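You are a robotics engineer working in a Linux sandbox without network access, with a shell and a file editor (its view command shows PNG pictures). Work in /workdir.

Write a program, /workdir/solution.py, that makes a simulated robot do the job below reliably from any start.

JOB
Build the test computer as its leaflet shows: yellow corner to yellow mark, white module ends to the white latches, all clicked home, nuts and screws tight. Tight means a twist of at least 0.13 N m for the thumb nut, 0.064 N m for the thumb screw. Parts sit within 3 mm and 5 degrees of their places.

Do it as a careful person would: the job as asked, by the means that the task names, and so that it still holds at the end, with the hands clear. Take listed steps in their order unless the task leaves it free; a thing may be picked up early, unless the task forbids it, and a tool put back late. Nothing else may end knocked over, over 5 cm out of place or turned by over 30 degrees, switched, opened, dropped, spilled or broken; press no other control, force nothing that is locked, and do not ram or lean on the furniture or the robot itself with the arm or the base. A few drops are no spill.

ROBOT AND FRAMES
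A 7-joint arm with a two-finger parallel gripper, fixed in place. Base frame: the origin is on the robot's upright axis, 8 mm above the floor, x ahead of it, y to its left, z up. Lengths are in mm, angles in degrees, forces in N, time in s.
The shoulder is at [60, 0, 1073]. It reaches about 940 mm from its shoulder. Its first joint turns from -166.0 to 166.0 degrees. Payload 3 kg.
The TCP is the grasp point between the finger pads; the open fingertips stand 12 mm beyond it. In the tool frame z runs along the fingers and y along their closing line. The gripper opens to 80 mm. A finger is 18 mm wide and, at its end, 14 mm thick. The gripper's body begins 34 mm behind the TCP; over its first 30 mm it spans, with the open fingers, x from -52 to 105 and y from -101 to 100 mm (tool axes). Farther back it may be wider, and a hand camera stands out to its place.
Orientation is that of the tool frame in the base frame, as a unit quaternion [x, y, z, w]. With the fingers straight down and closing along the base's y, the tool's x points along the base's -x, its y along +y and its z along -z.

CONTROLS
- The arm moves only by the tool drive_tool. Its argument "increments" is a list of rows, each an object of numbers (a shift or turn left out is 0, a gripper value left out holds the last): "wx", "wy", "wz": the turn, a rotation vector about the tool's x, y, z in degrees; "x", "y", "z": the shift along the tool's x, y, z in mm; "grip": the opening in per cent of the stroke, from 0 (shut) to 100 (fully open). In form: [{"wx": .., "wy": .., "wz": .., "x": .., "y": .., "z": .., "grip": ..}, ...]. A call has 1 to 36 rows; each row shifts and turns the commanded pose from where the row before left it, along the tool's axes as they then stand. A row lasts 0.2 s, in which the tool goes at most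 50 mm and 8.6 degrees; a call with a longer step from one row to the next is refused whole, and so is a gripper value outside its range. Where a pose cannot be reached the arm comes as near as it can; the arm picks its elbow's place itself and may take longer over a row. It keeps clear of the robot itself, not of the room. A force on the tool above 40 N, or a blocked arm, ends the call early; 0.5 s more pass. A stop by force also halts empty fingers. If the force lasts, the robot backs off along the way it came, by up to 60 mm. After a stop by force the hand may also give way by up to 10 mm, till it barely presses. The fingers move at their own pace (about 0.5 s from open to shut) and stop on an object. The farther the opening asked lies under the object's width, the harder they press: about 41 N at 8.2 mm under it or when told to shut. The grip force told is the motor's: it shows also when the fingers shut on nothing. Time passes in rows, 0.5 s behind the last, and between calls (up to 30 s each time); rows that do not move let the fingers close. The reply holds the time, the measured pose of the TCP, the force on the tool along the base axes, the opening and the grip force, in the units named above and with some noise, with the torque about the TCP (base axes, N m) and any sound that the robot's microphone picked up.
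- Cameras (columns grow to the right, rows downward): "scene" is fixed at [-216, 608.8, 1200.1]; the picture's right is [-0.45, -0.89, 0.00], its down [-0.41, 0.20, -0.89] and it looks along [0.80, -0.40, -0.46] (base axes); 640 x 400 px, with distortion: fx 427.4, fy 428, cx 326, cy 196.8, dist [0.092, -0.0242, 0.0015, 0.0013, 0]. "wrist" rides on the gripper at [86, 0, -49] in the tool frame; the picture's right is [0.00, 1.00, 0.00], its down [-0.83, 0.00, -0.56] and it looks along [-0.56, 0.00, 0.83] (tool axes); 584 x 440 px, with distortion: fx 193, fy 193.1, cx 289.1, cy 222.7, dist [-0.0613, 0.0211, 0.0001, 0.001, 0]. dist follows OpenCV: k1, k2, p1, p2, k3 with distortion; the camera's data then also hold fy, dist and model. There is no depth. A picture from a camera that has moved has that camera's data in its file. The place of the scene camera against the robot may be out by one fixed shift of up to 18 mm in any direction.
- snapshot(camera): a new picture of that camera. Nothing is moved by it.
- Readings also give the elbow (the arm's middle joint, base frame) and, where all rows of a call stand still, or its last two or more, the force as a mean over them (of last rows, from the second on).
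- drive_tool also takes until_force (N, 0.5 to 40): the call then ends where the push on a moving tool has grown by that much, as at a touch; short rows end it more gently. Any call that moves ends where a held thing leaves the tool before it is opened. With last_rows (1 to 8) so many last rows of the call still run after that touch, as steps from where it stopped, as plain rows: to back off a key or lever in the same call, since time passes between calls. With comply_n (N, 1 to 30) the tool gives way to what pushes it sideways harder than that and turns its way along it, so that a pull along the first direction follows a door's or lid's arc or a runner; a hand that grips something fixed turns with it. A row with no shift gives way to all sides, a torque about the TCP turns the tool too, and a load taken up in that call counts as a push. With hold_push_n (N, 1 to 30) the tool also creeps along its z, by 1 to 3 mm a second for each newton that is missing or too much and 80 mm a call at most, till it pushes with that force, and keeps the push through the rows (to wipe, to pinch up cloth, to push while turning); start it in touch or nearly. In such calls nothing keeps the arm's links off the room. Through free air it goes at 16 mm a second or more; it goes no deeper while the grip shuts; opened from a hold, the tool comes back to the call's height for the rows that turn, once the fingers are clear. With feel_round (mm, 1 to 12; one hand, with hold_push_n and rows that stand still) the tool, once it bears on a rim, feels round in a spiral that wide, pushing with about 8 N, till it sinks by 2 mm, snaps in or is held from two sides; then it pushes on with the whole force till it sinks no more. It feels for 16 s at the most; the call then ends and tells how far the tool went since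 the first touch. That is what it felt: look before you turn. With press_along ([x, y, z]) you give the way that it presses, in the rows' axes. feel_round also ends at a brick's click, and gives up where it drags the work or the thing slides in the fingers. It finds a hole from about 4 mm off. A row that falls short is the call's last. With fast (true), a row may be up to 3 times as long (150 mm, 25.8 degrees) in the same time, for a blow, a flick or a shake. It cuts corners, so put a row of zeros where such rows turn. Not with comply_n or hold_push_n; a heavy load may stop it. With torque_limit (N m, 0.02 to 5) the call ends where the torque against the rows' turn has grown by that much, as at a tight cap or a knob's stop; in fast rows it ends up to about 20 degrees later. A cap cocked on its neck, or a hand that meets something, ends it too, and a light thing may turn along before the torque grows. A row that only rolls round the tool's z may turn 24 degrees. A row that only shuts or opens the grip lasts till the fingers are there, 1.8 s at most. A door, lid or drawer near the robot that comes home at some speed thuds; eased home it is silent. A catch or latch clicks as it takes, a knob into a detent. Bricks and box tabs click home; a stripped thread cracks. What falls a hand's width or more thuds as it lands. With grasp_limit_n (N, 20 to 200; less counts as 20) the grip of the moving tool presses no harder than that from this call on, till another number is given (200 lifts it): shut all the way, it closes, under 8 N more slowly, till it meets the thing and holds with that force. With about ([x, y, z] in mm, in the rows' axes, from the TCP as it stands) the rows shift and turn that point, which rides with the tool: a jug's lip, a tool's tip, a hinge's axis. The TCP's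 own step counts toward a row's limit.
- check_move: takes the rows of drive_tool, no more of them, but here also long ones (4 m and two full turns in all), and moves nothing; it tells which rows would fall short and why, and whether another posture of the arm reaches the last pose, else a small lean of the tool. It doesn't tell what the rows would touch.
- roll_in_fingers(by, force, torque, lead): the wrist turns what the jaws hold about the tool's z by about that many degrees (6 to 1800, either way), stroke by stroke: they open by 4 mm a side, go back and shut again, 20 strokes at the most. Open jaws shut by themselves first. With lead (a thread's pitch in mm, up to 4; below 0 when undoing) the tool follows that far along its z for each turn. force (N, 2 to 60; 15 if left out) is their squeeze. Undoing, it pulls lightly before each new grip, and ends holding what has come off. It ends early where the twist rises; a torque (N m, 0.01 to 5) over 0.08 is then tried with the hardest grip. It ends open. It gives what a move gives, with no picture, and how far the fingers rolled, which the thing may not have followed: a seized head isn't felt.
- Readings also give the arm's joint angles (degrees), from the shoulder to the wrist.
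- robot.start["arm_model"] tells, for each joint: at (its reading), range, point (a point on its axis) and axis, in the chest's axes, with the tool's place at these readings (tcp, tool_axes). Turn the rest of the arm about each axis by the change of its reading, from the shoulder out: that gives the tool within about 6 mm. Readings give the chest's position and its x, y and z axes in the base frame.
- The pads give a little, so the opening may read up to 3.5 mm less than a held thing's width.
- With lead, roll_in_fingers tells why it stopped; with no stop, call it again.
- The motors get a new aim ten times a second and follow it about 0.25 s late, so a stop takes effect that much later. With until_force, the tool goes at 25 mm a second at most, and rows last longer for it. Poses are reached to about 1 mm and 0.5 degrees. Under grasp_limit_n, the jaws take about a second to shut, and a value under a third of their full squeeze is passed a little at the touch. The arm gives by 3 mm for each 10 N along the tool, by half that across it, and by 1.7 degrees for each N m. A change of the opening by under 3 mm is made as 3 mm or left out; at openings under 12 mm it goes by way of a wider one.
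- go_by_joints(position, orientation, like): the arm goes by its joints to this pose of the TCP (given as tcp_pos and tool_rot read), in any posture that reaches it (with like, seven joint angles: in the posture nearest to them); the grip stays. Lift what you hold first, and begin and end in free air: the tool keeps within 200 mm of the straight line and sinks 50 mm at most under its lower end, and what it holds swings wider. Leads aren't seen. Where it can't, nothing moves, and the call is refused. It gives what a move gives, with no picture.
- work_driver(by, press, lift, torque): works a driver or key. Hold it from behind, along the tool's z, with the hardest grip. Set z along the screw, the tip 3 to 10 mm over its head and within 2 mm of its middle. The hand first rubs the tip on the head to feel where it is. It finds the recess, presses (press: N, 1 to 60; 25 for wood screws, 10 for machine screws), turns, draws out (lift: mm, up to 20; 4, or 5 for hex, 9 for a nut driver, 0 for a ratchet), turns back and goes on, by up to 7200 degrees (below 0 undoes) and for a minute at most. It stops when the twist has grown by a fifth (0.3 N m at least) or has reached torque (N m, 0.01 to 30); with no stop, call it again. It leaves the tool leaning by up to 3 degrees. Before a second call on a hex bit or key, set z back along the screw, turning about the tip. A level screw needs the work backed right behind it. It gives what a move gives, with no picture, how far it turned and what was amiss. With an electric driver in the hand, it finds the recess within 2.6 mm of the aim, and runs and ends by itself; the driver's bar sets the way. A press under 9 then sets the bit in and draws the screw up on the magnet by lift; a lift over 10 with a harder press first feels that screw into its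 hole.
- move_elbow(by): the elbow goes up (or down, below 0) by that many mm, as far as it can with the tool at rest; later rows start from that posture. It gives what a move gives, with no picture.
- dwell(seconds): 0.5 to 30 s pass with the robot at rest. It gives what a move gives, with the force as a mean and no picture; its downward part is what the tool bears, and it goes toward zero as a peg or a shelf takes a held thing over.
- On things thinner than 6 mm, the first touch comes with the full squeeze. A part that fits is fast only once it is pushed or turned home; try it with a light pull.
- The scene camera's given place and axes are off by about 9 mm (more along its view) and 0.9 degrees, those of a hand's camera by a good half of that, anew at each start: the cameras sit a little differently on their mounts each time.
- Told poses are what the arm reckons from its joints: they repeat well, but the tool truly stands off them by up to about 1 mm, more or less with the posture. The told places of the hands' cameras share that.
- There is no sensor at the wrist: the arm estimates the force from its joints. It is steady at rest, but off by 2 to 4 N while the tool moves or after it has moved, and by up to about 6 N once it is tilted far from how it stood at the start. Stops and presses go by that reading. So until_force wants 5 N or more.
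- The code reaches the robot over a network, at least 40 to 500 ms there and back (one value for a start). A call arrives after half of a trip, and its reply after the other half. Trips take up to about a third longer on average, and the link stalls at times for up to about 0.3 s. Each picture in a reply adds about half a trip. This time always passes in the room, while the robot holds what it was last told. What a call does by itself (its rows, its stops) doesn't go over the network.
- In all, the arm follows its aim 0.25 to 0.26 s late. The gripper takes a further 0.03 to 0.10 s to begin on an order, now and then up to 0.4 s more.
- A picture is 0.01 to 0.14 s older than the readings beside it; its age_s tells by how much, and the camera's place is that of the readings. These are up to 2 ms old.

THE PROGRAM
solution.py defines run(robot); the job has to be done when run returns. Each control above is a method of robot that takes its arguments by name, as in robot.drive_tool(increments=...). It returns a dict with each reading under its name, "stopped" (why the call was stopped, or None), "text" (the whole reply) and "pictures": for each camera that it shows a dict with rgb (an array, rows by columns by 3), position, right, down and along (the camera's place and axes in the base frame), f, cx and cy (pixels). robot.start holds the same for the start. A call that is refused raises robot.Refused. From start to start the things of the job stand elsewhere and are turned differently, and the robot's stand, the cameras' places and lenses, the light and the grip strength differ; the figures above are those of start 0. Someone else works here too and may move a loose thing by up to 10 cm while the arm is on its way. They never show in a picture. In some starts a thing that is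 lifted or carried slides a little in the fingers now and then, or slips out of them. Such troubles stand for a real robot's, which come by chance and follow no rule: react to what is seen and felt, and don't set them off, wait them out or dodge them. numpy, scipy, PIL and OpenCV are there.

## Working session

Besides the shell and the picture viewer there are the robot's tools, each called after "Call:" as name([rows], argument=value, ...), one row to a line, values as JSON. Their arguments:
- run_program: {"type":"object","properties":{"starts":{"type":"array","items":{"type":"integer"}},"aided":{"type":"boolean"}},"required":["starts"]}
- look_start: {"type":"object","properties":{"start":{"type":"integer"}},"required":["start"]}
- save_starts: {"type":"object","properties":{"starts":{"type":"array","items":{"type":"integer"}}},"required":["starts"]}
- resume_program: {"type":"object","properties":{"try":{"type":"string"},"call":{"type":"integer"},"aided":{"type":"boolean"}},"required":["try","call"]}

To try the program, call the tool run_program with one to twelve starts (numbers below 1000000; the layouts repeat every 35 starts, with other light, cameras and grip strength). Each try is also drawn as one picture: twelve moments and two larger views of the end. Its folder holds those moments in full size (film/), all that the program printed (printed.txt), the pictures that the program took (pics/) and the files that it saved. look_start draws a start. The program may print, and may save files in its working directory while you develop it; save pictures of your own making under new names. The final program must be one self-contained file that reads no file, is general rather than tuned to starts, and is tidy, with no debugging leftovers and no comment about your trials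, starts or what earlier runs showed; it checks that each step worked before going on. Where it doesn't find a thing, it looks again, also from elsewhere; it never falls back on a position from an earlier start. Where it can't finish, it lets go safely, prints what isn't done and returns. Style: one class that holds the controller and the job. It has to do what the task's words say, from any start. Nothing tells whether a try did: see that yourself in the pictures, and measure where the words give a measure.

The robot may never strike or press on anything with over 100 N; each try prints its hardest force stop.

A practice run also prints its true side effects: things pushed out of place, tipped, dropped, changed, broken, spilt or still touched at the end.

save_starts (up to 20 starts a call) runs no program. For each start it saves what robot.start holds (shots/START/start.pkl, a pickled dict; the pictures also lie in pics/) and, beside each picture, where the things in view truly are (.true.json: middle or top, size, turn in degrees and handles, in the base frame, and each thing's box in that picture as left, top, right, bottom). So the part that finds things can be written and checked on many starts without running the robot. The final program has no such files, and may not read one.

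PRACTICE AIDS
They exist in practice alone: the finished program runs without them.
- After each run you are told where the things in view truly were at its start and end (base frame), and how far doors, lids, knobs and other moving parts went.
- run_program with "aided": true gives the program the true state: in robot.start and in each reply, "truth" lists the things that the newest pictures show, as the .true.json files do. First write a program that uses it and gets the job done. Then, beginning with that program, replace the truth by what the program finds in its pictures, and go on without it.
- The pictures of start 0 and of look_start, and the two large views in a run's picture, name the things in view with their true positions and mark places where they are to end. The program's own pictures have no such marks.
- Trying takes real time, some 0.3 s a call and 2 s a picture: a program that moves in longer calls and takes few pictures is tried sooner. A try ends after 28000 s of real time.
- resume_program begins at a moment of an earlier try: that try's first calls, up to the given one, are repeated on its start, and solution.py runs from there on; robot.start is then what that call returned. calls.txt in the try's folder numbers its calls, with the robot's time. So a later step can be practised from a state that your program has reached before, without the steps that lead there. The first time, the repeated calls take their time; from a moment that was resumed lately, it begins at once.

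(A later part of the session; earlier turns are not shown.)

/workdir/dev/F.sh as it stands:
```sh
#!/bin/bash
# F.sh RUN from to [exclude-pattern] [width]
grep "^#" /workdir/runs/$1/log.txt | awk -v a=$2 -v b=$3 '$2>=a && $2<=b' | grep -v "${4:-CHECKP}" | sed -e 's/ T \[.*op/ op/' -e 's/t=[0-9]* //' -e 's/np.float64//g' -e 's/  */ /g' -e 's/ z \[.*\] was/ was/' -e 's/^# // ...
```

```bash
cd /workdir; cat src/f_think.py; python3 dev/L.py 036_start46 | cut -c1-420
```

```text
    # ------------------------------------------------------------ planning

    def setbacks_at(self, tool):
        return sum(np.all(np.less(apart(tool, each), (12, 20))) for each in self.setbacks)

    def strain(self, thing, frame, grip, opening):
        """How awkward it is to have a thing in a grip at a pose; infinite if it cannot be done."""
        tool, hand = frame @ grip.tool, hand_shape(opening)
        scrape, setbacks = max(0.0, 0.3 - self.off_bench(carry(tool, outline(hand)))), self.setbacks_at(tool)
        if scrape > 2 or setbacks > 2:
            return np.inf
        mates = [each for each in self.things if each is thing or (
            grip.use == FIT and thing.kind == "memory module" and (
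                each.kind == thing.kind or (each.fitted and each.kind in ("heat sink", "cooler fan"))))]
        room = 10.0
        for back in (0, 15, HOVER):
            room = self.room(hand, tool @ shift(z=-back), room, mates)
            if room < 0.4:
                return np.inf
        before = tool @ shift(z=-HOVER)
        if not all(map(self.reachable, (tool, before, self.cruising(before), self.cruising(shift(z=60) @ tool)))):
            return np.inf
        return (grip.cost + self.posture(tool).strain + 40 * (1 + tool[2, 2]) + 150 / max(room, 0.8) + 40 * scrape
                + 60 * setbacks)

    def best_move(self, thing, grips, goals):
        """The easiest way to one of the goals in one of the grips; both come with what they cost elsewhere."""
        best = Record(cost=np.inf)
        pairs = sorted(itertools.product(grips, goals), key=lambda pair: pair[0][0] + pair[1][0])
        for (first, grip), (last, goal) in pairs:
            if first + last + 30 >= best.cost:
                break
            cost = first + last + self.strain(thing, goal, grip, grip.width + SLACK)
            if cost < best.cost:
                best = Record(cost=cost, thing=thing, grip=grip, goal=goal, final=False)
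        return best

    def picks(self, thing, frame, count, uses=(FIT, MOVE)):
        """The plainest few grips in which a thing can be taken from a pose, with their costs."""
        priced = ((self.strain(thing, frame, grip, grip.opening), grip) for grip in GRIPS[thing.kind] if grip.use in uses)
        return list(itertools.islice((each for each in priced if each[0] < np.inf), count))

    def open_places(self, thing, count):
        """Places on the bench with room all round, well within reach and not far from a thing."""
        flat = np.array([(x, y, 0) for x in range(-450, 481, 15) for y in range(30, 400, 15)])
        grid = carry(self.edge, flat)
        room = np.min([distance_to(other.shape, carry(inverse(other.frame), grid + 5 * Z))
                       for other in self.things if other is not thing and other.frame is not None], axis=0)
        size = thing.shape.size.max()
        worth = (np.minimum(room, 60 + size / 3) + np.minimum(flat[:, 1], 45 + size / 3)
                 - np.abs(norm((grid - self.shoulder)[:, :2]) - 540) / 6 - norm(grid - thing.frame[:3, 3]) / 12)
        for _ in range(count):
            place = grid[np.argmax(worth)]
            worth[norm(grid - place) < 70] = -np.inf
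            yield place

    def stopovers(self, thing):
        """Poses in which a thing can be laid down on its way; at the bench's edge the hand has more room."""
        rests, frames = [rest for rest in RESTS[thing.kind] if rest[2, 2] > -0.9], []
        if on_its_head(thing):
            rests = resting(thing.kind, turn(Y, 115))
        elif ENTRIES[thing.kind].half:
            frames = [self.edge @ shift(x) @ frame for frame in overhanging(thing.kind) for x in range(-510, 481, 30)]
        elif thing.kind == "thumb nut":
            frames = [self.edge @ shift(x, 45) @ turn(Z, yaw) @ rests[1]
                      for x in range(-420, 421, 60) for yaw in range(30, 151, 20)]
        for place, rest, yaw in itertools.product(self.open_places(thing, 8 // len(rests)), rests, range(0, 360, 20)):
            frame = shift(*place) @ turn(Z, yaw) @ rest
            if carry(inverse(self.edge) @ frame, outline(thing.shape))[:, 1].min() > 15:
                frames.append(frame)
        return [frame for frame in frames if self.room(thing.shape, frame, 15.0, [thing]) > 10]

    def plan(self, thing, seats):
        """The next move of a thing: to one of its seats, else to a stopover that leads there; or None."""
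        loose = [other for other in self.things if other.kind in GRIPS and not other.fitted and other is not thing]
        if on_its_head(thing):
            thing.frame = max((thing.frame @ turn(Z, yaw) for yaw in range(0, 360, 20)),
                              key=lambda frame: sum(1 / cost for cost, _ in self.picks(thing, frame, 3)))
        picks = self.picks(thing, thing.frame, 20, [FIT]) + self.picks(thing, thing.frame, 24, [MOVE])
        if not picks or any(gap(thing.shape, seats[0] @ shift(z=height), other.shape, other.frame, 2.0) < 1
                            for other in loose if other.frame is not None for height in (0, 10, 25)):
            return None
        rise = shift(z=ENTRIES[thing.kind].stop)
        goals, grips = [(0.0, seat @ rise) for seat in seats], [grip for grip in GRIPS[thing.kind] if grip.use == FIT]
        move = self.best_move(thing, [pick for pick in picks if pick[1].use == FIT], goals)
        if move.cost < np.inf:
            move.final, move.goal = True, move.goal @ inverse(rise)
            return move
        for _ in range(2):
            onward = [(self.best_move(thing, [(0.0, grip)], goals).cost, grip) for grip in grips]
            goals = [(self.best_move(thing, onward, [(0.0, settled(thing.kind, frame, self.bench))]).cost
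                      + 0.12 * (apart(thing.frame, frame)[0] + apart(frame, seats[0])[0]), frame)
                     for frame in self.stopovers(thing)]
            move = self.best_move(thing, picks, goals)
            if move.cost < np.inf:
                return move
            grips = GRIPS[thing.kind][:60]
        return None

    def best_push(self, thing, way, length):
        """Seeks the roomiest way to push a thing along with a fingertip; None if there is none."""
        side, points = np.cross(Z, way), carry(thing.frame, outline(thing.shape))
        middle = np.r_[points.mean(0)[:2], max(points[:, 2].min(), self.bench)]
        ahead, beside = (points - middle) @ way, (points - middle) @ side

        def push(yaw, lean, tilt, opening, aside, height):
            hand, tool = hand_shape(opening), turn(Z, heading(way) + yaw) @ DOWNWARD @ turn(Y, lean) @ turn(X, tilt)
            tip = carry(tool, [(x, np.copysign(opening / 2 + y, tilt), z) for x in (-9, 9) for y in (0, 14.5) for z in (6, TIP)])
            back = ahead[np.abs(beside - aside) < 14].min() - max((tip - tip.mean(0)) @ way) - 5
            tool[:3, 3] = middle + way * back + side * aside - np.r_[tip.mean(0)[:2], tip[:, 2].min() - height]
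            tools = [shift(*way * length * share) @ tool @ shift(z=-rise)
                     for share, rise in ((0, 0), (1, 0), (0.5, 0), (0, 18), (1, 18), (0, HOVER), (1, HOVER))]
            room = 10.0
            for count, each in enumerate(tools + [shift(z=rise) @ each for each in tools[-2:] for rise in (20, 50)]):
                if not self.posture(each) or self.lowest(each, opening) < self.bench + 1.5:
                    return Record(cost=2000 - 20 * count)
                room = self.room(hand, each, room, [thing])
                if room < 1.5 or (count in (0, 3) and gap(hand, each, thing.shape, thing.frame, 2.0) < 1):
                    return Record(cost=1000 - 20 * count - 8 * min(room, 1.5))
            cost = (abs(lean) + abs(abs(tilt) - 8) + 30 * abs(np.sin(np.radians(2 * yaw))) + 8 * abs(aside) + 4 * height
                    + self.posture(tool).strain + 300 / room + 150 * self.setbacks_at(tool))
            return Record(cost=cost if all(map(self.reachable, tools[:2])) else 750, thing=thing, tool=tool,
                          opening=opening, push=way * length, grip=None)

        aside = 3 + 0.25 * np.ptp(beside)
        bounds = (-45, 315), (-50, 50), (-45, 45), (3, 80), (-aside, aside), (2, 2 + 0.55 * np.ptp(points[:, 2]))
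        for seed in range(2):
            best = push(*optimize.differential_evolution(lambda values: push(*values).cost, bounds, maxiter=40,
                                                         popsize=12, polish=False, seed=seed).x)
            if best.cost < 700:
                return best
        return None

    def plan_shove(self, thing):
        """A push that brings a thing toward a place where it can be gripped well, or None."""
        ways = [turn(Z, yaw)[:3, :3] @ self.board[:3, 0] for yaw in range(0, 360, 15)]
        ways.sort(key=lambda way: way @ (thing.frame[:3, 3] - self.shoulder))
        needed = min(self.room(thing.shape, thing.frame, 4.0, [thing]), 1.0) - 2
        for distance in range(8, 241, 8):
            for way in list(ways):
                frame = shift(*way * distance) @ thing.frame
                if (self.room(thing.shape, frame, 4.0, [thing]) < needed
                        or carry(inverse(self.edge) @ frame, thing.shape.middle)[1] < 35):
                    ways = [each for each in ways if each is not way]
                elif distance % 40 == 0 and len(self.picks(thing, frame, 4)) == 4:
                    push = self.best_push(thing, way, 46)
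                    if push:
                        return push
                    ways = [each for each in ways if each is not way]
        return None
22:scene 0.55 [-12.2 15.3 7.2] ypr [-0.2 0.3 -0.6] 67:card@-275,138,-22 67:STOCK [] 76:cpu2.91@231,-144,-9 FIT68(0,0,11;-90,0,180)->55,-5 h2.64 c36.3/37.5 <thud> 87:! TEST DROP [insert, travel, travel, find_way, follow, glide, drive] cp88
97:cpu2.99@130,-50,11 106:cpu2.81@130,-50,10 FIT97(0,0,11;-90,0,180)->55,-5 h3.37 c36.3/37.5 124:p1e(0.2,0.2,-0.3) I2.58(0.4,0.6,-0.1)z-0.3 cp136
146:sink2.44@399,195,-22 MOVE501(17,0,35;180,-45,167)->405,60 h2.34 c57.7/56 154:ERR-3.3,1.7,-0.6 157:ERR-3.4,-0.3,-0.0 cp165
174:sink2.06@410,64,-22 FIT43(0,0,31;180,0,180)->55,-5 h2.23 c56.1/56 200:p1e(-0.1,-0.2,-0.1) I1.72(0.1,0.1,-0.4)z0.0 cp212
221:nut1.73@174,170,-13 MOVE231(-6,0,22;0,76,0)->368,14 h0.0 224:! the nut is not where it was [pick] cp225
234:nut1.36@483,-2,-13 MOVE195(-7,0,20;180,-64,0)->379,10 h1.05 c16.7/17.6 245:! TEST DROP [put_down, travel, travel, find_way, follow, glide, drive] cp246
255:nut1.6@482,1,-14 265:nut1.18@481,0,-13 MOVE196(-7,0,20;180,-64,0)->383,14 h0.94 c16.4/17.6 cp285
294:nut1.65@384,13,-13 FIT103(-7,0,25;180,46,180)->55,-57 h2.2 c16.4/17.7 317:p2e(0.2,0.2,4.1) I1.07(-0.1,0.0,-1.2)z-0.0 cp409
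418:nut1.45@133,223,-13 427:nut1.65@134,223,-14 MOVE353(-7,2,25;-130,47,-122)->364,10 h1.97 c16.7/24.2 438:ERR0.8,-3.4,0.6 443:ERR2.8,2.5,0.1 cp451
460:nut1.4@360,-1,-13 MOVE155(-7,0,26;0,-64,180)->360,-150 h1.7 c16.4/17.6 cp484
493:nut1.64@360,-151,-22 FIT31(0,0,30;180,0,180)->55,47 h2.05 c16.7/17.7 515:p2e(-0.2,0.1,4.9) I1.51(-0.2,-0.4,-0.8)z-0.1 cp607
T r r r T r r I1.96(-1.0,-0.5,-0.3)z-0.5 651:fan1.72@350,-92,-22 FIT65(0,0,15;0,0,180)->54,-5 h1.82 c49.3/50 662:! TEST DROP [insert, travel, travel, find_way, follow, glide, drive] cp663
I1.96(-0.1,0.1,0.2)z-0.2 681:fan0.09@122,-9,-15 699:fan0.0@349,-98,-22 735:FAILED the fan was not found 744:mod1.02@242,80,-16 FIT30(0,0,42;-90,0,180)->-7,-5 h5.0 c5.6/6 755:! TEST DROP [insert, travel, travel, find_way, follow, glide, drive] cp756
765:mod1.54@216,80,-16 FIT31(0,0,42;-90,0,180)->-7,-5 h5.22 c5.6/6 <snap> 792:p0e(-0.3,0.1,-1.1) I3.72(-0.0,-0.1,-0.1)z-0.1 cp804
813:mod0.96@268,80,-16 FIT30(0,0,42;-90,0,180)->117,-5 h5.22 c5.6/6 837:p0e(3.5,-1.2,11.7) 853:p0e(0.4,-3.4,10.7) 862:! row 5: the force on the tool passed its limit at 40 N (the readings are from after the stop)[insert, slot_in, lead, creep, drive, drive] cp869
878:mod0.96@294,80,-16 FIT31(0,0,42;-90,0,180)->117,-5 h5.63 c5.6/6 889:! TEST DROP [insert, travel, travel, find_way, follow, glide, drive] cp890
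899:mod4.04@362,-105,-19 908:mod3.49@362,-105,-19 917:mod1.17@164,55,-21 926:mod0.84@165,54,-24 935:mod0.01@14,7,-17 953:mod2.86@208,55,-18 962:mod3.12@209,55,-18 962:SHOVE mod 39 [-33. -33.] 56 [414. -29.9 -1.8] ypr [ 45.1 0. -172. ] cp969
978:mod3.44@209,55,-18 987:mod0.85@165,54,-24 997:mod3.32@335,-133,-19 MOVE140(-10,0,19;-90,-0,-90)->288,-174 h4.75 c36.9/38 cp1017
1026:mod3.34@208,55,-18 1035:mod0.86@165,54,-24 1044:mod3.6@287,-174,-19 FIT73(0,0,42;-90,0,180)->117,-5 c5.6/6 1068:p0e(-0.1,-1.7,10.4) 1083:p0e(-0.6,-2.9,10.3) 1096:! row 7: the force on the tool passed its limit at 147 N (the readings are from after the stop)[insert, press, creep, drive, drive] cp1103
1112:mod3.25@209,55,-18 1121:mod1.02@207,55,-6 1130:mod1.83@358,-103,-19 1139:mod1.74@358,-103,-18 MOVE227(13,0,19;60,0,-90)->330,-168 h2.81 c36.9/38 cp1158
1167:mod3.5@208,55,-18 1176:mod1.1@207,55,-6 1185:mod1.76@331,-168,-19 FIT117(0,0,42;90,0,180)->117,-5 c5.6/6 1199:SLID0.2,0.3,0.6 1215:p0e(0.4,1.0,2.6) 1218:SLID0.0,-0.1,0.6 1233:p0e(0.5,-0.3,4.9) 1251:p0e(0.7,-0.5,4.9) 1268:p0e(-0.0,0.2,5.3) 1285:p0e(0.6,0.8,5.9) 1286:! the mod did not go home [insert] cp1293
1302:mod4.62@209,55,-18 1311:mod1.03@207,55,-6 1321:mod4.04@362,-105,-19 1330:mod3.39@362,-105,-19 MOVE145(-10,0,19;-90,-0,-90)->288,-174 h5.06 c36.9/38 cp1350
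1359:mod4.2@208,55,-19 1368:mod1.06@207,55,-6 1377:mod3.54@288,-174,-18 FIT74(0,0,42;-90,0,180)->117,-5 c5.6/6 1400:! row 2: the force on the tool passed its limit at 40 N (the readings are from after the stop)[insert, press, creep, drive, drive] cp1407
1417:mod3.94@209,55,-19 1426:mod1.06@207,55,-6 1435:mod1.24@364,-90,-19 1444:mod1.05@364,-91,-18 MOVE173(-13,0,19;120,0,90)->348,-174 h1.5 c36.9/38 1454:ERR11.4,6.6,-0.2 1457:ERR-13.4,2.3,-0.5 cp1465
1474:mod4.5@207,55,-18 1483:mod1.01@206,55,-7 1492:mod1.42@348,-173,-18 FIT73(0,0,42;-90,0,180)->117,-5 c5.6/6 1500:ERR-12.8,3.6,0.6 1504:ERR-8.1,-11.5,0.2 1508:ERR-8.5,-11.3,0.2 1518:p0e(-0.0,-2.0,6.9) 1521:ERR-8.3,-11.3,-0.3 1525:ERR-8.7,-11.2,0.1 1536:p0e(0.2,-3.6,6.9) 1539:ERR-8.6,-11.7,-0.2 1543:ERR-8.4,-11.1,0.2 1553:p0e(1.5,-0.8,7.0) 1556:ERR-8.5,-10.8,0.3 1562:ERR-8.6,-11.3,-0.1 1572:p0e(-0.6,-0.9,6.9) 1575:E
1605:mod4.42@207,55,-19 1614:mod1.09@206,54,-7 1623:mod3.55@364,-91,-19 1632:mod3.17@364,-91,-19 MOVE176(-13,0,19;120,0,90)->348,-174 h4.99 c36.9/38 1639:! row 4: the held thing left the tool[pick, glide, drive, drive] cp1640
1649:mod4.36@208,55,-18 1658:mod1.01@206,55,-7 1668:mod3.48@365,-92,-18 MOVE200(-12,-23,19;105,0,90)->348,-174 h5.07 c36.9/38 cp1687
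1696:mod4.7@207,55,-18 1705:mod1.03@207,55,-8 1714:mod3.69@348,-174,-19 FIT72(0,0,42;-90,0,180)->117,-5 c5.6/6 1739:p0e(-0.1,-0.5,6.7) 1755:p0e(0.4,-1.0,6.6) 1772:p0e(0.6,0.2,6.6) 1789:p0e(-0.1,-0.6,6.7) 1806:p0e(0.0,0.4,6.6) 1807:! the mod did not go home [insert] cp1814
1823:mod4.45@207,55,-18 1832:mod1.09@206,55,-7 1841:mod3.98@362,-106,-19 1850:mod3.49@362,-106,-19 MOVE145(-10,0,19;-90,-0,-90)->288,-174 h4.83 c36.9/38 cp1869
1878:mod4.39@208,55,-18 1887:mod1.01@206,55,-7 1896:mod3.51@288,-174,-19 FIT73(0,0,42;-90,0,180)->117,-5 c5.6/6 1923:p0e(-0.2,-0.8,6.4) 1940:p0e(0.2,-1.1,6.3) 1957:p0e(0.5,-1.1,7.1) 1973:p0e(-0.2,-1.0,6.7) 1990:p0e(-0.1,0.8,6.8) 1991:! the mod did not go home [insert] cp1998
2007:mod4.42@207,55,-18 2016:mod1.02@206,55,-6 2025:mod2.83@361,-106,-22 FIT30(0,0,42;-90,0,180)->117,-5 h4.29 c5.6/6 2051:p0e(0.1,-1.0,6.5) 2068:p0e(0.1,-1.2,6.9) 2085:p0e(0.5,-0.5,6.7) 2102:p0e(-0.5,-0.8,6.8) 2120:p0e(0.0,0.8,6.8) 2121:! the mod did not go home [insert] cp2128
2137:mod4.6@207,42,-18 2146:mod0.83@164,55,-24 2156:mod1.04@322,-73,-19 2165:mod1.08@364,-92,-19 MOVE200(-12,-23,19;105,0,90)->348,-174 h1.73 c36.9/38 2173:ERR11.6,7.2,-0.4 2176:ERR-13.4,2.5,-0.3 cp2185
2194:mod2.65@207,41,-18 2203:mod1.08@206,55,-7 2212:mod1.46@348,-174,-18 FIT73(0,0,42;-90,0,180)->117,-5 c5.6/6 2220:ERR-12.9,2.7,0.4 2224:ERR-7.9,-11.2,0.5 2228:ERR-8.2,-10.9,0.3 2237:p0e(0.5,-1.6,6.9) 2240:ERR-8.4,-11.4,-0.0 2244:ERR-7.9,-11.2,0.3 2253:p0e(0.0,-2.4,6.9) 2256:ERR-8.2,-11.4,0.0 2260:ERR-8.1,-11.0,0.2 2270:p0e(1.6,-1.3,7.2) 2273:ERR-8.2,-11.1,0.8 2277:ERR-8.2,-10.9,0.4 2286:p0e(-0.5,-1.6,7.0) 2289:ERR
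2320:mod2.92@207,41,-18 2329:mod1.04@206,55,-7 2338:mod3.67@364,-92,-19 2347:mod3.26@364,-92,-18 MOVE200(-12,-23,19;105,0,90)->348,-174 h5.03 c36.9/38 cp2366
2375:mod3.03@207,41,-18 2384:mod1.05@206,55,-7 2394:mod3.71@347,-174,-19 FIT72(0,0,42;-90,0,180)->117,-5 c5.6/6 2420:p0e(0.1,-0.9,6.6) 2436:p0e(-0.0,-0.9,6.8) 2454:p0e(0.5,0.1,6.7) 2471:p0e(-0.7,-0.6,7.0) 2488:p0e(0.0,0.8,6.9) 2489:! the mod did not go home [insert] cp2496
2505:mod3.15@207,41,-18 2514:mod1.01@206,55,-7 2523:mod4.1@362,-105,-19 2532:mod3.47@362,-105,-19 MOVE145(-10,0,19;-90,-0,-90)->288,-174 h4.89 c36.9/38 2538:! row 5: the held thing left the tool[pick, glide, drive, drive] cp2540
2549:mod3.17@207,41,-18 2558:mod1.09@206,55,-7 2567:mod3.52@363,-105,-19 MOVE156(-13,-0,19;-120,0,-90)->288,-174 h4.88 c36.9/38 cp2587
2596:mod2.91@207,41,-18 2605:mod1.05@207,55,-7 2614:mod3.7@288,-174,-18 FIT73(0,0,42;-90,0,180)->117,-5 c5.6/6 2641:p0e(0.2,-0.7,6.3) 2658:p0e(0.2,-1.0,6.0) 2676:p0e(0.5,-0.6,6.3) 2694:p0e(-0.4,-0.8,6.4) 2711:p0e(1.8,1.0,7.6) 2712:! the mod did not go home [insert] cp2719
2728:mod3.21@207,41,-18 2737:mod1.05@206,55,-7 2746:mod4.02@361,-105,-19 2755:mod3.37@361,-105,-19 MOVE156(-13,-0,19;-120,0,-90)->288,-174 h4.83 c36.9/38 cp2775
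2784:mod2.8@207,41,-18 2793:mod1.01@206,54,-7 2803:mod3.88@288,-174,-19 FIT74(0,0,42;-90,0,180)->117,-5 c5.6/6 2829:p0e(0.2,-1.0,6.2) 2846:p0e(0.2,-0.7,6.5) 2864:p0e(0.8,0.4,6.2) 2881:p0e(-0.3,-1.0,6.5) 2899:p0e(0.5,0.8,6.4) 2900:! the mod did not go home [insert] cp2907
2916:mod3.21@207,41,-18 2925:mod1.07@206,55,-7 2934:mod1.2@364,-92,-19 2943:mod1.04@364,-92,-18 MOVE200(-12,-23,19;105,0,90)->348,-174 h1.71 c36.9/38 2952:ERR12.2,7.1,-0.0 2955:ERR-12.9,2.7,0.3 cp2964
2973:mod4.65@207,55,-18 2982:mod1.05@206,55,-7 2991:mod1.44@348,-173,-18 FIT73(0,0,42;-90,0,180)->117,-5 c5.6/6 2999:ERR-12.9,2.9,0.4 3003:ERR-8.1,-10.9,-0.2 3007:ERR-7.9,-10.7,-0.3 3017:p0e(0.1,-2.2,6.3) 3020:ERR-7.8,-11.0,-0.2 3024:ERR-8.0,-11.0,-0.1 3035:p0e(-0.1,-1.4,6.4) 3038:ERR-7.7,-10.8,0.1 3042:ERR-8.5,-11.3,0.5 3052:p0e(0.5,-1.5,6.8) 3055:ERR-8.3,-10.9,-0.4 3059:ERR-8.3,-10.8,0.5 3068:p0e(-0.2,-1.5,6.3) 307
3103:mod4.32@208,55,-18 3112:mod1.08@206,55,-7 3121:mod3.31@364,-91,-19 3130:mod3.36@364,-91,-19 MOVE200(-12,-23,19;105,0,90)->348,-174 h5.06 c36.9/38 cp3149
3158:mod4.67@207,55,-18 3167:mod1.06@206,55,-8 3176:mod3.55@348,-174,-18 FIT73(0,0,42;-90,0,180)->117,-5 c5.6/6 3203:p0e(0.1,-0.4,6.1) 3221:p0e(0.2,-0.5,6.4) 3238:p0e(0.6,-0.1,6.0) 3255:p0e(-0.1,-0.7,6.4) 3272:p0e(0.3,0.8,6.3) 3273:! the mod did not go home [insert] cp3280
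3289:mod2.89@207,55,-18 3298:mod0.87@164,55,-24 3307:mod1.97@359,-104,-19 3316:mod1.73@359,-104,-19 MOVE224(13,0,19;60,0,-90)->330,-168 h2.72 c36.9/38 cp3335
3344:mod3.39@208,54,-18 3353:mod1.06@206,55,-7 3363:mod1.87@330,-168,-18 FIT116(0,0,42;90,0,180)->117,-5 c5.6/6 3392:p0e(0.2,-0.6,6.5) 3409:p0e(0.5,-0.3,6.7) 3425:p0e(0.5,-0.0,6.8) 3441:p0e(0.1,-0.4,6.4) 3458:p0e(0.5,1.4,7.0) 3459:! the mod did not go home [insert] cp3466
3475:mod4.75@207,55,-18 3484:mod1.01@206,54,-7 3493:mod1.13@364,-91,-19 3503:mod1.14@364,-91,-18 MOVE200(-12,-23,19;105,0,90)->348,-174 h1.73 c36.9/38 3511:ERR11.8,6.5,-0.3 3513:! row 3: the held thing left the tool[put_down, travel, travel, find_way, follow, glide, drive, drive] cp3514
3523:mod4.44@208,54,-18 3532:mod1.04@206,55,-7 3541:mod1.06@366,-94,-19 MOVE201(-12,-23,19;105,0,90)->318,-174 h1.74 c36.9/38 3549:ERR11.6,6.0,-0.7 3552:ERR-12.5,3.0,-1.0 cp3561
3570:mod4.97@207,55,-18 3579:mod1.05@206,54,-7 3588:mod1.36@317,-174,-18 FIT75(0,0,42;-90,0,180)->117,-5 c5.6/6 3596:ERR-12.9,3.1,-0.3 3600:ERR-7.3,-9.8,2.7 3604:ERR-7.7,-10.2,3.1 3614:p0e(-0.5,-0.7,6.1) 3617:ERR-8.3,-10.2,-0.3 3621:ERR-8.0,-10.6,0.2 3631:p0e(0.3,-2.2,6.3) 3634:ERR-7.9,-10.7,0.4 3638:ERR-8.5,-11.5,0.4 3648:p0e(0.8,-0.5,6.4) 3651:ERR-7.9,-10.7,0.2 3655:ERR-7.6,-11.0,0.5 3665:p0e(-0.8,-1.0,6.4) 3668:ER
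3700:mod4.23@208,55,-18 3709:mod1.09@206,55,-7 3718:mod1.25@362,-106,-19 3728:mod1.07@362,-105,-18 MOVE157(-13,-0,19;-120,0,-90)->288,-174 h1.65 c36.9/38 3736:ERR-12.2,-6.9,-0.9 3739:ERR-13.8,3.2,-0.0 cp3748
3757:mod3.91@208,54,-18 3766:mod1.09@206,55,-7 3775:mod1.46@288,-174,-18 FIT73(0,0,42;-90,0,180)->117,-5 c5.6/6 3783:ERR-13.5,2.4,0.5 3787:ERR-8.0,-10.8,0.1 3791:ERR-8.4,-11.6,0.5 3802:p0e(0.2,-1.2,6.7) 3805:ERR-7.7,-11.0,0.3 3809:ERR-8.0,-11.1,-0.3 3819:p0e(0.3,-1.8,6.0) 3822:ERR-8.3,-10.7,0.4 3826:ERR-7.6,-10.9,0.1 3836:p0e(1.1,-0.9,6.4) 3839:ERR-8.0,-10.8,0.3 3843:ERR-8.0,-11.0,0.1 3853:p0e(-0.3,-0.8,6.2) 3856:ERR
3887:mod4.15@208,54,-18 3896:mod1.09@206,54,-7 3905:mod1.25@363,-106,-19 3914:mod1.01@362,-106,-18 MOVE156(-13,-0,19;-120,0,-90)->288,-174 h1.6 c36.9/38 3922:ERR-12.0,-7.1,-0.4 3924:! row 5: the held thing left the tool[put_down, travel, travel, find_way, follow, glide, drive, drive] cp3925
3925:FAILED too many tries; last mishap: stopped in row 5: the held thing left the tool; the commanded pose is now  3934:gfx1.22@-232,128,-16 FIT100(-6,0,58;-90,0,180)->-58,45 h1.15 c13.9/13.5 <snap> 3960:p0e(-0.6,-0.1,-0.1) I1.9(0.3,0.3,-0.5)z0.4 cp3972
3981:net1.52@-275,138,-16 FIT66(0,0,49;-90,0,180)->-98,45 h0.81 c1.6/1.6 3997:ERR-0.1,-0.3,1.8 4007:p0e(-0.7,0.8,4.7) 4025:p0e(-0.4,-1.7,5.4) 4028:SLID-0.8,0.2,-1.1 <snap> 4043:p0e(-0.4,-0.1,-1.2) I2.34(0.6,0.3,0.3)z0.4 cp4055
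4064:snd1.48@-319,148,-16 FIT31(0,0,55;-90,0,180)->-138,45 h1.23 c1.6/1.6 <thud> 4075:! TEST DROP [insert, travel, travel, find_way, follow, glide, drive] cp4076
4085:snd1.9@-196,85,-21 4094:snd1.13@-196,85,-21 MOVE547(-17,78,54;0,-60,180)->370,-157 h1.55 c0.6/1.5 cp4114
4124:snd2.25@370,-158,-14 FIT124(0,0,60;-90,0,180)->-138,45 c1.2/1.6 <snap> 4150:p0e(-0.0,0.3,-0.2) I2.09(0.3,0.5,0.1)z0.4 cp4162
4171:screw1.41@-391,-108,-15 FIT97(-9,0,22;180,41,180)->-138,135 h2.33 c12.7/13.5 <thud> 4182:! TEST DROP [insert, travel, travel, find_way, follow, glide, drive] cp4183
4192:screw1.55@-378,-30,3 4201:screw1.52@-378,-29,3 MOVE263(-9,0,9;0,35,0)->-364,-146 h2.76 c12.4/13.8 cp4221
4231:screw1.32@-246,17,-15 MOVE147(-8,0,21;180,76,180)->-184,-65 h1.51 c12.7/13.8 4242:SLID-0.4,0.9,0.9 cp4253
4262:screw1.23@-183,-61,-16 FIT76(-9,0,21;180,46,180)->-138,135 h1.7 c12.7/13.5 4283:p2e(-0.1,0.4,4.6) r r T T I0.73(-0.5,0.1,-0.7)z-0.3 cp4307
4316:screw1.59@-358,-143,-15 FIT78(-9,0,21;180,46,180)->-98,135 h1.15 c12.7/13.5 4336:p2e(-0.2,0.2,4.8) r r T T I0.77(-0.9,-0.4,-1.0)z-0.3 cp4361
4370:screw1.17@-342,-15,-7 4379:screw1.38@-354,-18,-15 MOVE156(-6,0,19;180,-90,0)->-246,7 h0.77 c12.7/13.8 cp4399
4408:screw1.28@-245,7,-15 FIT75(-9,0,21;180,46,180)->-58,135 h1.71 c12.7/13.5 4428:p2e(-0.3,-0.1,4.4) r r T T I0.78(-0.3,-0.2,-1.3)z-0.3 cp4452
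4461:stick0.26@231,-9,-17 4479:stick0.18@254,-24,-13 4515:FAILED the stick was not found 4517:END [[], [], [], [('fan', (55.0, -5.0, 44.4))], [('mod', (117.0, -5.0, 3.0)), ('mod', (-29.0, -5.0, 3.0)), ('m
```

```bash
cd /workdir; ls runs/036_start46 runs/036_start46/film | head -40; sed -n '1,200p' dev/sh2.py; cat dev/d.py; bash dev/F.sh 036_start46 1085 1097 "" 330
```

```text
runs/036_start46:
calls.txt
cp_1017.pkl
cp_1058.pkl
cp_1073.pkl
cp_1088.pkl
cp_1103.pkl
cp_1158.pkl
cp_119.pkl
cp_1201.pkl
cp_1220.pkl
cp_1238.pkl
cp_1256.pkl
cp_1273.pkl
cp_1293.pkl
cp_1350.pkl
cp_136.pkl
cp_1391.pkl
cp_1407.pkl
cp_1465.pkl
cp_1506.pkl
cp_1523.pkl
cp_1541.pkl
cp_1560.pkl
cp_1577.pkl
cp_1596.pkl
cp_1640.pkl
cp_165.pkl
cp_1687.pkl
cp_1728.pkl
cp_1744.pkl
cp_1760.pkl
cp_1777.pkl
cp_1794.pkl
cp_1814.pkl
cp_1869.pkl
cp_187.pkl
cp_1910.pkl
cp_1928.pkl
cp_1945.pkl
from d import *
f=float(sys.argv[1]); ims=[];L=[]
for a in sys.argv[2:]:
    r,ns=a.split(':'); b=builder(r,0); S=shots(r)
    for n in map(int,ns.split(',')):
        s=min(S,key=lambda s:abs(s['n']-n)); L.append(r[9:]+':%d'%s['n'])
        ims.append(cv2.resize(rgb(view(b,s))[:330,70:-70],None,fx=f,fy=f,interpolation=cv2.INTER_AREA if f<1 else cv2.INTER_CUBIC))
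sheet(ims,min(len(ims),int(3.2/f)),labels=L)
import sys,glob,time; sys.path[:0]=['/workdir/dev']
from u import sheet,zoom,pickle
from built import *
np.set_printoptions(suppress=True,precision=2,linewidth=190)
def fmt(F):
    return '%s ypr %s'%(np.round(F[:3,3],1),np.round(Rotation.from_matrix(F[:3,:3]).as_euler('ZYX',degrees=True),1))
def shots(run):
    f=open(f'/workdir/runs/{run}/shots.pkl','rb'); out=[]
    try:
        while 1: out.append(pickle.load(f))
    except EOFError: return out
def cps(run): return sorted(int(x.split('_')[-1][:-4]) for x in glob.glob(f'/workdir/runs/{run}/cp_*.pkl'))
def builder(run,n=None):
    b=Builder.__new__(Builder); c=cps(run); n=c[-1] if n is None else max([k for k in c if k<=n] or c[:1])
    vars(b).update(pickle.load(open(f'/workdir/runs/{run}/cp_{n}.pkl','rb')))
    if b.gains.max()>5e-4: b.gains=np.float32(b.gains/200)
    b.covers={}; b.views=[]; b.setbacks=getattr(b,'setbacks',[])
    for t in b.things: t.shape=SHAPES.get(t.kind,t.shape); t.fitted=getattr(t,'fitted',t.kind=='board')
    if np.isscalar(getattr(b,'edge',0)): b.edge=b.board@FRONT_EDGE
    return b
def view(b,s):
    p=dict(s['pic']); p['rgb']=cv2.imdecode(p['rgb'],1); b.opening=s['opening']; h=b.held; b.held=None
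    v=b.prepare(p,s['cam']=='wrist'); b.held=h; v.n=s['n']; v.truth=s['truth']; v.held=s['held']; return v
def rgb(v): return np.clip(v.image[...,:3]*v.gains*255,0,255).astype(np.uint8)
def ortho(v,F,xr,yr,res,img=None):
    xs=np.arange(xr[0],xr[1],res); ys=np.arange(yr[1],yr[0],-res)
    P=carry(F,np.stack(list(np.meshgrid(xs,ys))+[np.zeros((len(ys),len(xs)))],-1)); px=project(v,P).astype(np.float32)
    w=cv2.remap(cv2.erode(np.float32(free_range(v,all_pixels(v,1))>500),np.ones((7,7)),borderValue=0),px,None,1)*unit(v.eye[:3,3]-P)[...,2]
    return cv2.remap(rgb(v) if img is None else img,px,None,cv2.INTER_LINEAR),w
def mosaic(vs,F,xr=(-620,700),yr=(-290,400),res=1.5):
    o=[ortho(v,F,xr,yr,res) for v in vs]; k=np.argmax([w for _,w in o],0)
    return np.take_along_axis(np.array([i for i,_ in o]),k[None,...,None],0)[0].copy()
def draw(v,shape,F,size=300,pad=14,screens=(),marks=True):
    px=project(v,carry(F,outline(shape))); lo=np.maximum(px.min(0)-pad,-20); hi=np.minimum(px.max(0)+pad,(604,460))
    if (hi<=lo).any(): return np.zeros((10,10,3),np.uint8)
    c=(lo+hi)/2; w=max(hi-lo); lo=c-w/2; scale=size/w
    im=zoom(rgb(v),*c,w,w,scale); e=visible_edges(v,shape,F,screens)
    for p,n,cr in zip(e.pixels,e.normal,e.crease):
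        q=(p-lo)*scale; t=np.array([n[1],-n[0]])*1.0
        if marks: cv2.line(im,tuple(np.int32((q-t)*16)),tuple(np.int32((q+t)*16)),(0,255,255) if cr else (255,0,255),1,cv2.LINE_AA,4)
    return im
SURVEYS=['010_start0','009_start1','009_start2']+['010_start%d'%k for k in range(3,14)]+['011_start%d'%k for k in (15,22)]+['027_start%d'%k for k in (14,16,17,18,19,20,24,26,27,28,30,32)]
def truths(vs):
    T={}
    for v in vs:
        for t in v.truth or []: T[t['name'],tuple(np.round(np.array(t['centre'])/6))]=t
    out=[]
    for t in T.values():
        if not any(o['name']==t['name'] and norm(np.subtract(o['centre'],t['centre']))<9 for o in out): out.append(t)
    return out
1086 in hand memory module 5.6 False [(0.58, '0.0 0.0 -0.0d'), (0.59, '0.0 -0.0 -0.1d')] ERR [ 0.4 -0.5 -0.2] yaw -37.0 tilt 0 was ERR [ 0.4 -0.5 -0.1] y
1086 base 0.47 [-0.12 -0.31 -0.03]
1090 in hand memory module 5.6 False [(0.59, '-0.1 0.1 -0.0d'), (0.59, '-0.1 0.1 0.0d')] ERR [ 0.1 -0. 0.2] yaw -37.0 tilt 0 was ERR [ 0. -0.1 0.2] y
1090 base 0.48 [-0.11 -0.35 0.09]
1092 end back [-0.6 -1.6 9.9] ypr [0.2 0.1 2.2] F [-1.85, 2.63, 7.31] op 5.6 {}
1093 level [-0. -2.6 10.1] ypr [0.3 0.2 0.2] F [-9.73, -4.0, 19.75] op 5.6 {}
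1094 press [ 0.4 -1.4 9.8] ypr [0.4 0.2 0.8] F [-7.86, 0.6, 22.5] op 5.6 {}
1095 press [-0.3 -1.4 9.7] ypr [0.2 0.3 0.9] F [-4.99, 2.79, 26.69] op 5.6 {}
1096 MISHAP stopped in row 7: the force on the tool passed its limit at 147 N (the readings are from after the stop); the commanded pose is now the measured one ['carry_out', 'insert', 'press', 'creep', 'drive', 'drive']
```

```bash
cd /workdir; grep -E "^(109[2-7]|86[0-2]|139[89]|1400) " runs/036_start46/log.txt | cut -c1-520; ls runs/036_start46 | grep -v cp_; cd dev; export OMP_NUM_THREADS=1 OPENBLAS_NUM_THREADS=1; python3 sh2.py 1 036_start46:666,669,672,678,1090,4458
```

```text
860 [1617] snapshot {'camera': 'scene'} -> {}
861 [1621] drive_tool {'increments': '8 rows grip None'} -> {'t': 1629.0, 'tcp_pos': [565.6, 250.2, 817.6], 'force': [-4.9, -1.0, 10.5], 'mean force': [-4.96, -1.05, 10.55], 'ft_torque': [-0.17, -0.13, -0.2], 'opening': 5.6, 'grip_force': 33.1, 'joint angles': [10.8, 27.2, 14.4, 125.3, -11.4, 26.5, -19.7]}
862 [1623] drive_tool {'increments': '7 rows grip None'} -> {'stopped': 'stopped in row 5: the force on the tool passed its limit at 40 N (the readings are from after the stop); the commanded pose is now the measured one', 't': 1630.5, 'tcp_pos': [564.9, 249.8, 817.6], 'force': [-1.5, 2.1, -0.4], 'ft_torque': [-0.56, -0.32, -0.17], 'opening': 5.6, 'grip_force': 32.8, 'joint angles': [10.7, 27.0, 14.4, 125.6, -11.3, 26.1, -19.8], 'stops so far': '1, the hardest at 40 N', 'stopped in row 5': 'the force on the tool pa
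1092 [2259] drive_tool {'increments': '6 rows grip None'} -> {'t': 2003.0, 'tcp_pos': [563.3, 248.5, 816.7], 'force': [-2.0, 2.5, 7.5], 'mean force': [-1.85, 2.63, 7.31], 'ft_torque': [-0.14, 0.02, -0.16], 'opening': 5.6, 'grip_force': 33.1, 'joint angles': [18.4, 26.4, 7.2, 125.6, -4.7, 26.6, -24.6], 'stops so far': '1, the hardest at 40 N'}
1093 [2262] drive_tool {'increments': '8 rows grip None'} -> {'t': 2005.1, 'tcp_pos': [564.1, 248.5, 816.9], 'force': [-9.7, -3.9, 19.8], 'mean force': [-9.73, -4.0, 19.75], 'ft_torque': [-0.25, 0.26, -0.15], 'opening': 5.6, 'grip_force': 33.0, 'joint angles': [19.2, 26.8, 6.6, 124.1, -5.5, 29.6, -23.8], 'stops so far': '1, the hardest at 40 N'}
1094 [2265] drive_tool {'increments': '7 rows grip None'} -> {'t': 2007.1, 'tcp_pos': [563.8, 248.7, 816.6], 'force': [-7.5, 0.4, 22.5], 'mean force': [-7.86, 0.6, 22.5], 'ft_torque': [-0.1, 0.13, -0.03], 'opening': 5.6, 'grip_force': 33.5, 'joint angles': [19.0, 26.8, 6.8, 124.4, -5.3, 28.9, -24.0], 'stops so far': '1, the hardest at 40 N'}
1095 [2268] drive_tool {'increments': '7 rows grip None'} -> {'t': 2009.0, 'tcp_pos': [563.2, 249.0, 816.5], 'force': [-5.0, 2.7, 26.6], 'mean force': [-4.99, 2.79, 26.69], 'ft_torque': [-0.11, 0.18, -0.25], 'opening': 5.6, 'grip_force': 33.0, 'joint angles': [18.9, 26.7, 6.9, 124.6, -5.2, 28.4, -24.0], 'stops so far': '1, the hardest at 40 N'}
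1096 [2271] drive_tool {'increments': '7 rows grip None'} -> {'stopped': 'stopped in row 7: the force on the tool passed its limit at 147 N (the readings are from after the stop); the commanded pose is now the measured one', 't': 2011.3, 'tcp_pos': [562.7, 249.2, 814.0], 'force': [-0.6, 3.3, 1.3], 'mean force': [-3.23, 1.12, 29.16], 'ft_torque': [-0.47, -0.09, -0.25], 'opening': 5.6, 'grip_force': 33.3, 'joint angles': [19.2, 26.9, 6.7, 124.7, -5.6, 28.1, -23.4], 'stops so far': '2, the hardest at 147 N', 'stopped 
1097 [2273] drive_tool {'increments': '6 rows grip None'} -> {'t': 2013.1, 'tcp_pos': [562.4, 248.9, 852.8], 'force': [-1.2, 1.6, 0.1], 'ft_torque': [-0.28, -0.07, -0.32], 'opening': 5.6, 'grip_force': 32.9, 'joint angles': [18.6, 21.8, 7.5, 125.5, -4.5, 32.4, -24.1], 'stops so far': '2, the hardest at 147 N'}
1398 [3008] drive_tool {'increments': '7 rows grip None'} -> {'t': 2535.7, 'tcp_pos': [564.5, 249.4, 813.1], 'force': [-4.6, -0.7, 21.1], 'mean force': [-4.65, -0.61, 21.16], 'ft_torque': [-0.2, 0.02, 0.08], 'opening': 5.6, 'grip_force': 33.1, 'joint angles': [24.9, 27.2, 1.4, 123.9, -1.0, 29.0, -26.6], 'stops so far': '2, the hardest at 147 N'}
1399 [3011] drive_tool {'increments': '7 rows grip None'} -> {'t': 2537.6, 'tcp_pos': [564.5, 249.5, 813.0], 'force': [-6.4, -0.8, 23.8], 'mean force': [-6.5, -0.79, 23.77], 'ft_torque': [-0.12, 0.31, -0.13], 'opening': 5.6, 'grip_force': 32.3, 'joint angles': [24.7, 27.2, 1.5, 123.9, -0.8, 28.9, -26.7], 'stops so far': '2, the hardest at 147 N'}
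1400 [3013] drive_tool {'increments': '7 rows grip None'} -> {'stopped': 'stopped in row 2: the force on the tool passed its limit at 40 N (the readings are from after the stop); the commanded pose is now the measured one', 't': 2538.5, 'tcp_pos': [563.9, 249.9, 813.4], 'force': [-1.5, 2.8, 1.5], 'ft_torque': [-0.41, -0.03, -0.26], 'opening': 5.6, 'grip_force': 32.8, 'joint angles': [24.9, 27.0, 1.4, 124.3, -1.1, 28.6, -26.3], 'stops so far': '3, the hardest at 147 N', 'stopped in row 2': 'the force on the tool pas
calls.txt
film
film.png
log.txt
pics
printed.txt
shots.pkl
solution.py
```

View /workdir/v/a.png

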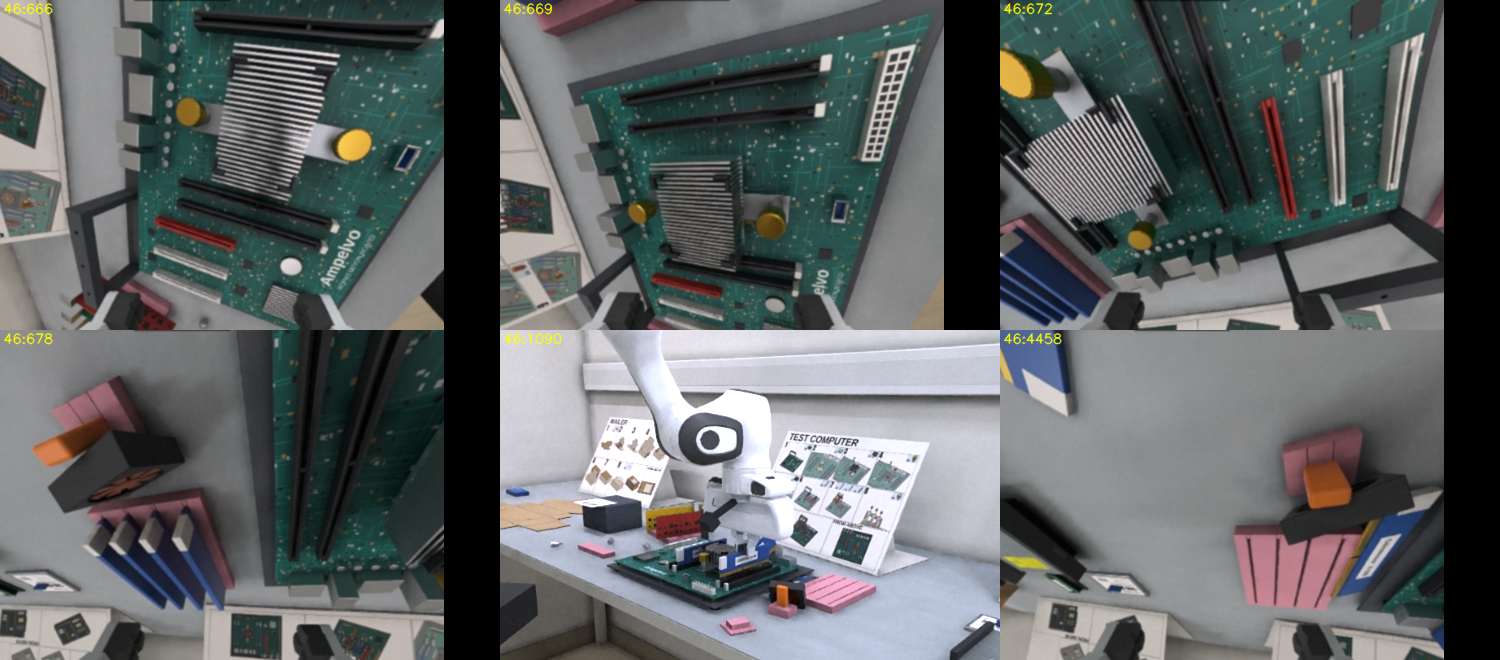

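```bash
cd /workdir/dev; export OMP_NUM_THREADS=1 OPENBLAS_NUM_THREADS=1; python3 sh2.py 1 036_start46:758,807,810,825,914,1109
```

```text
(no output)
```

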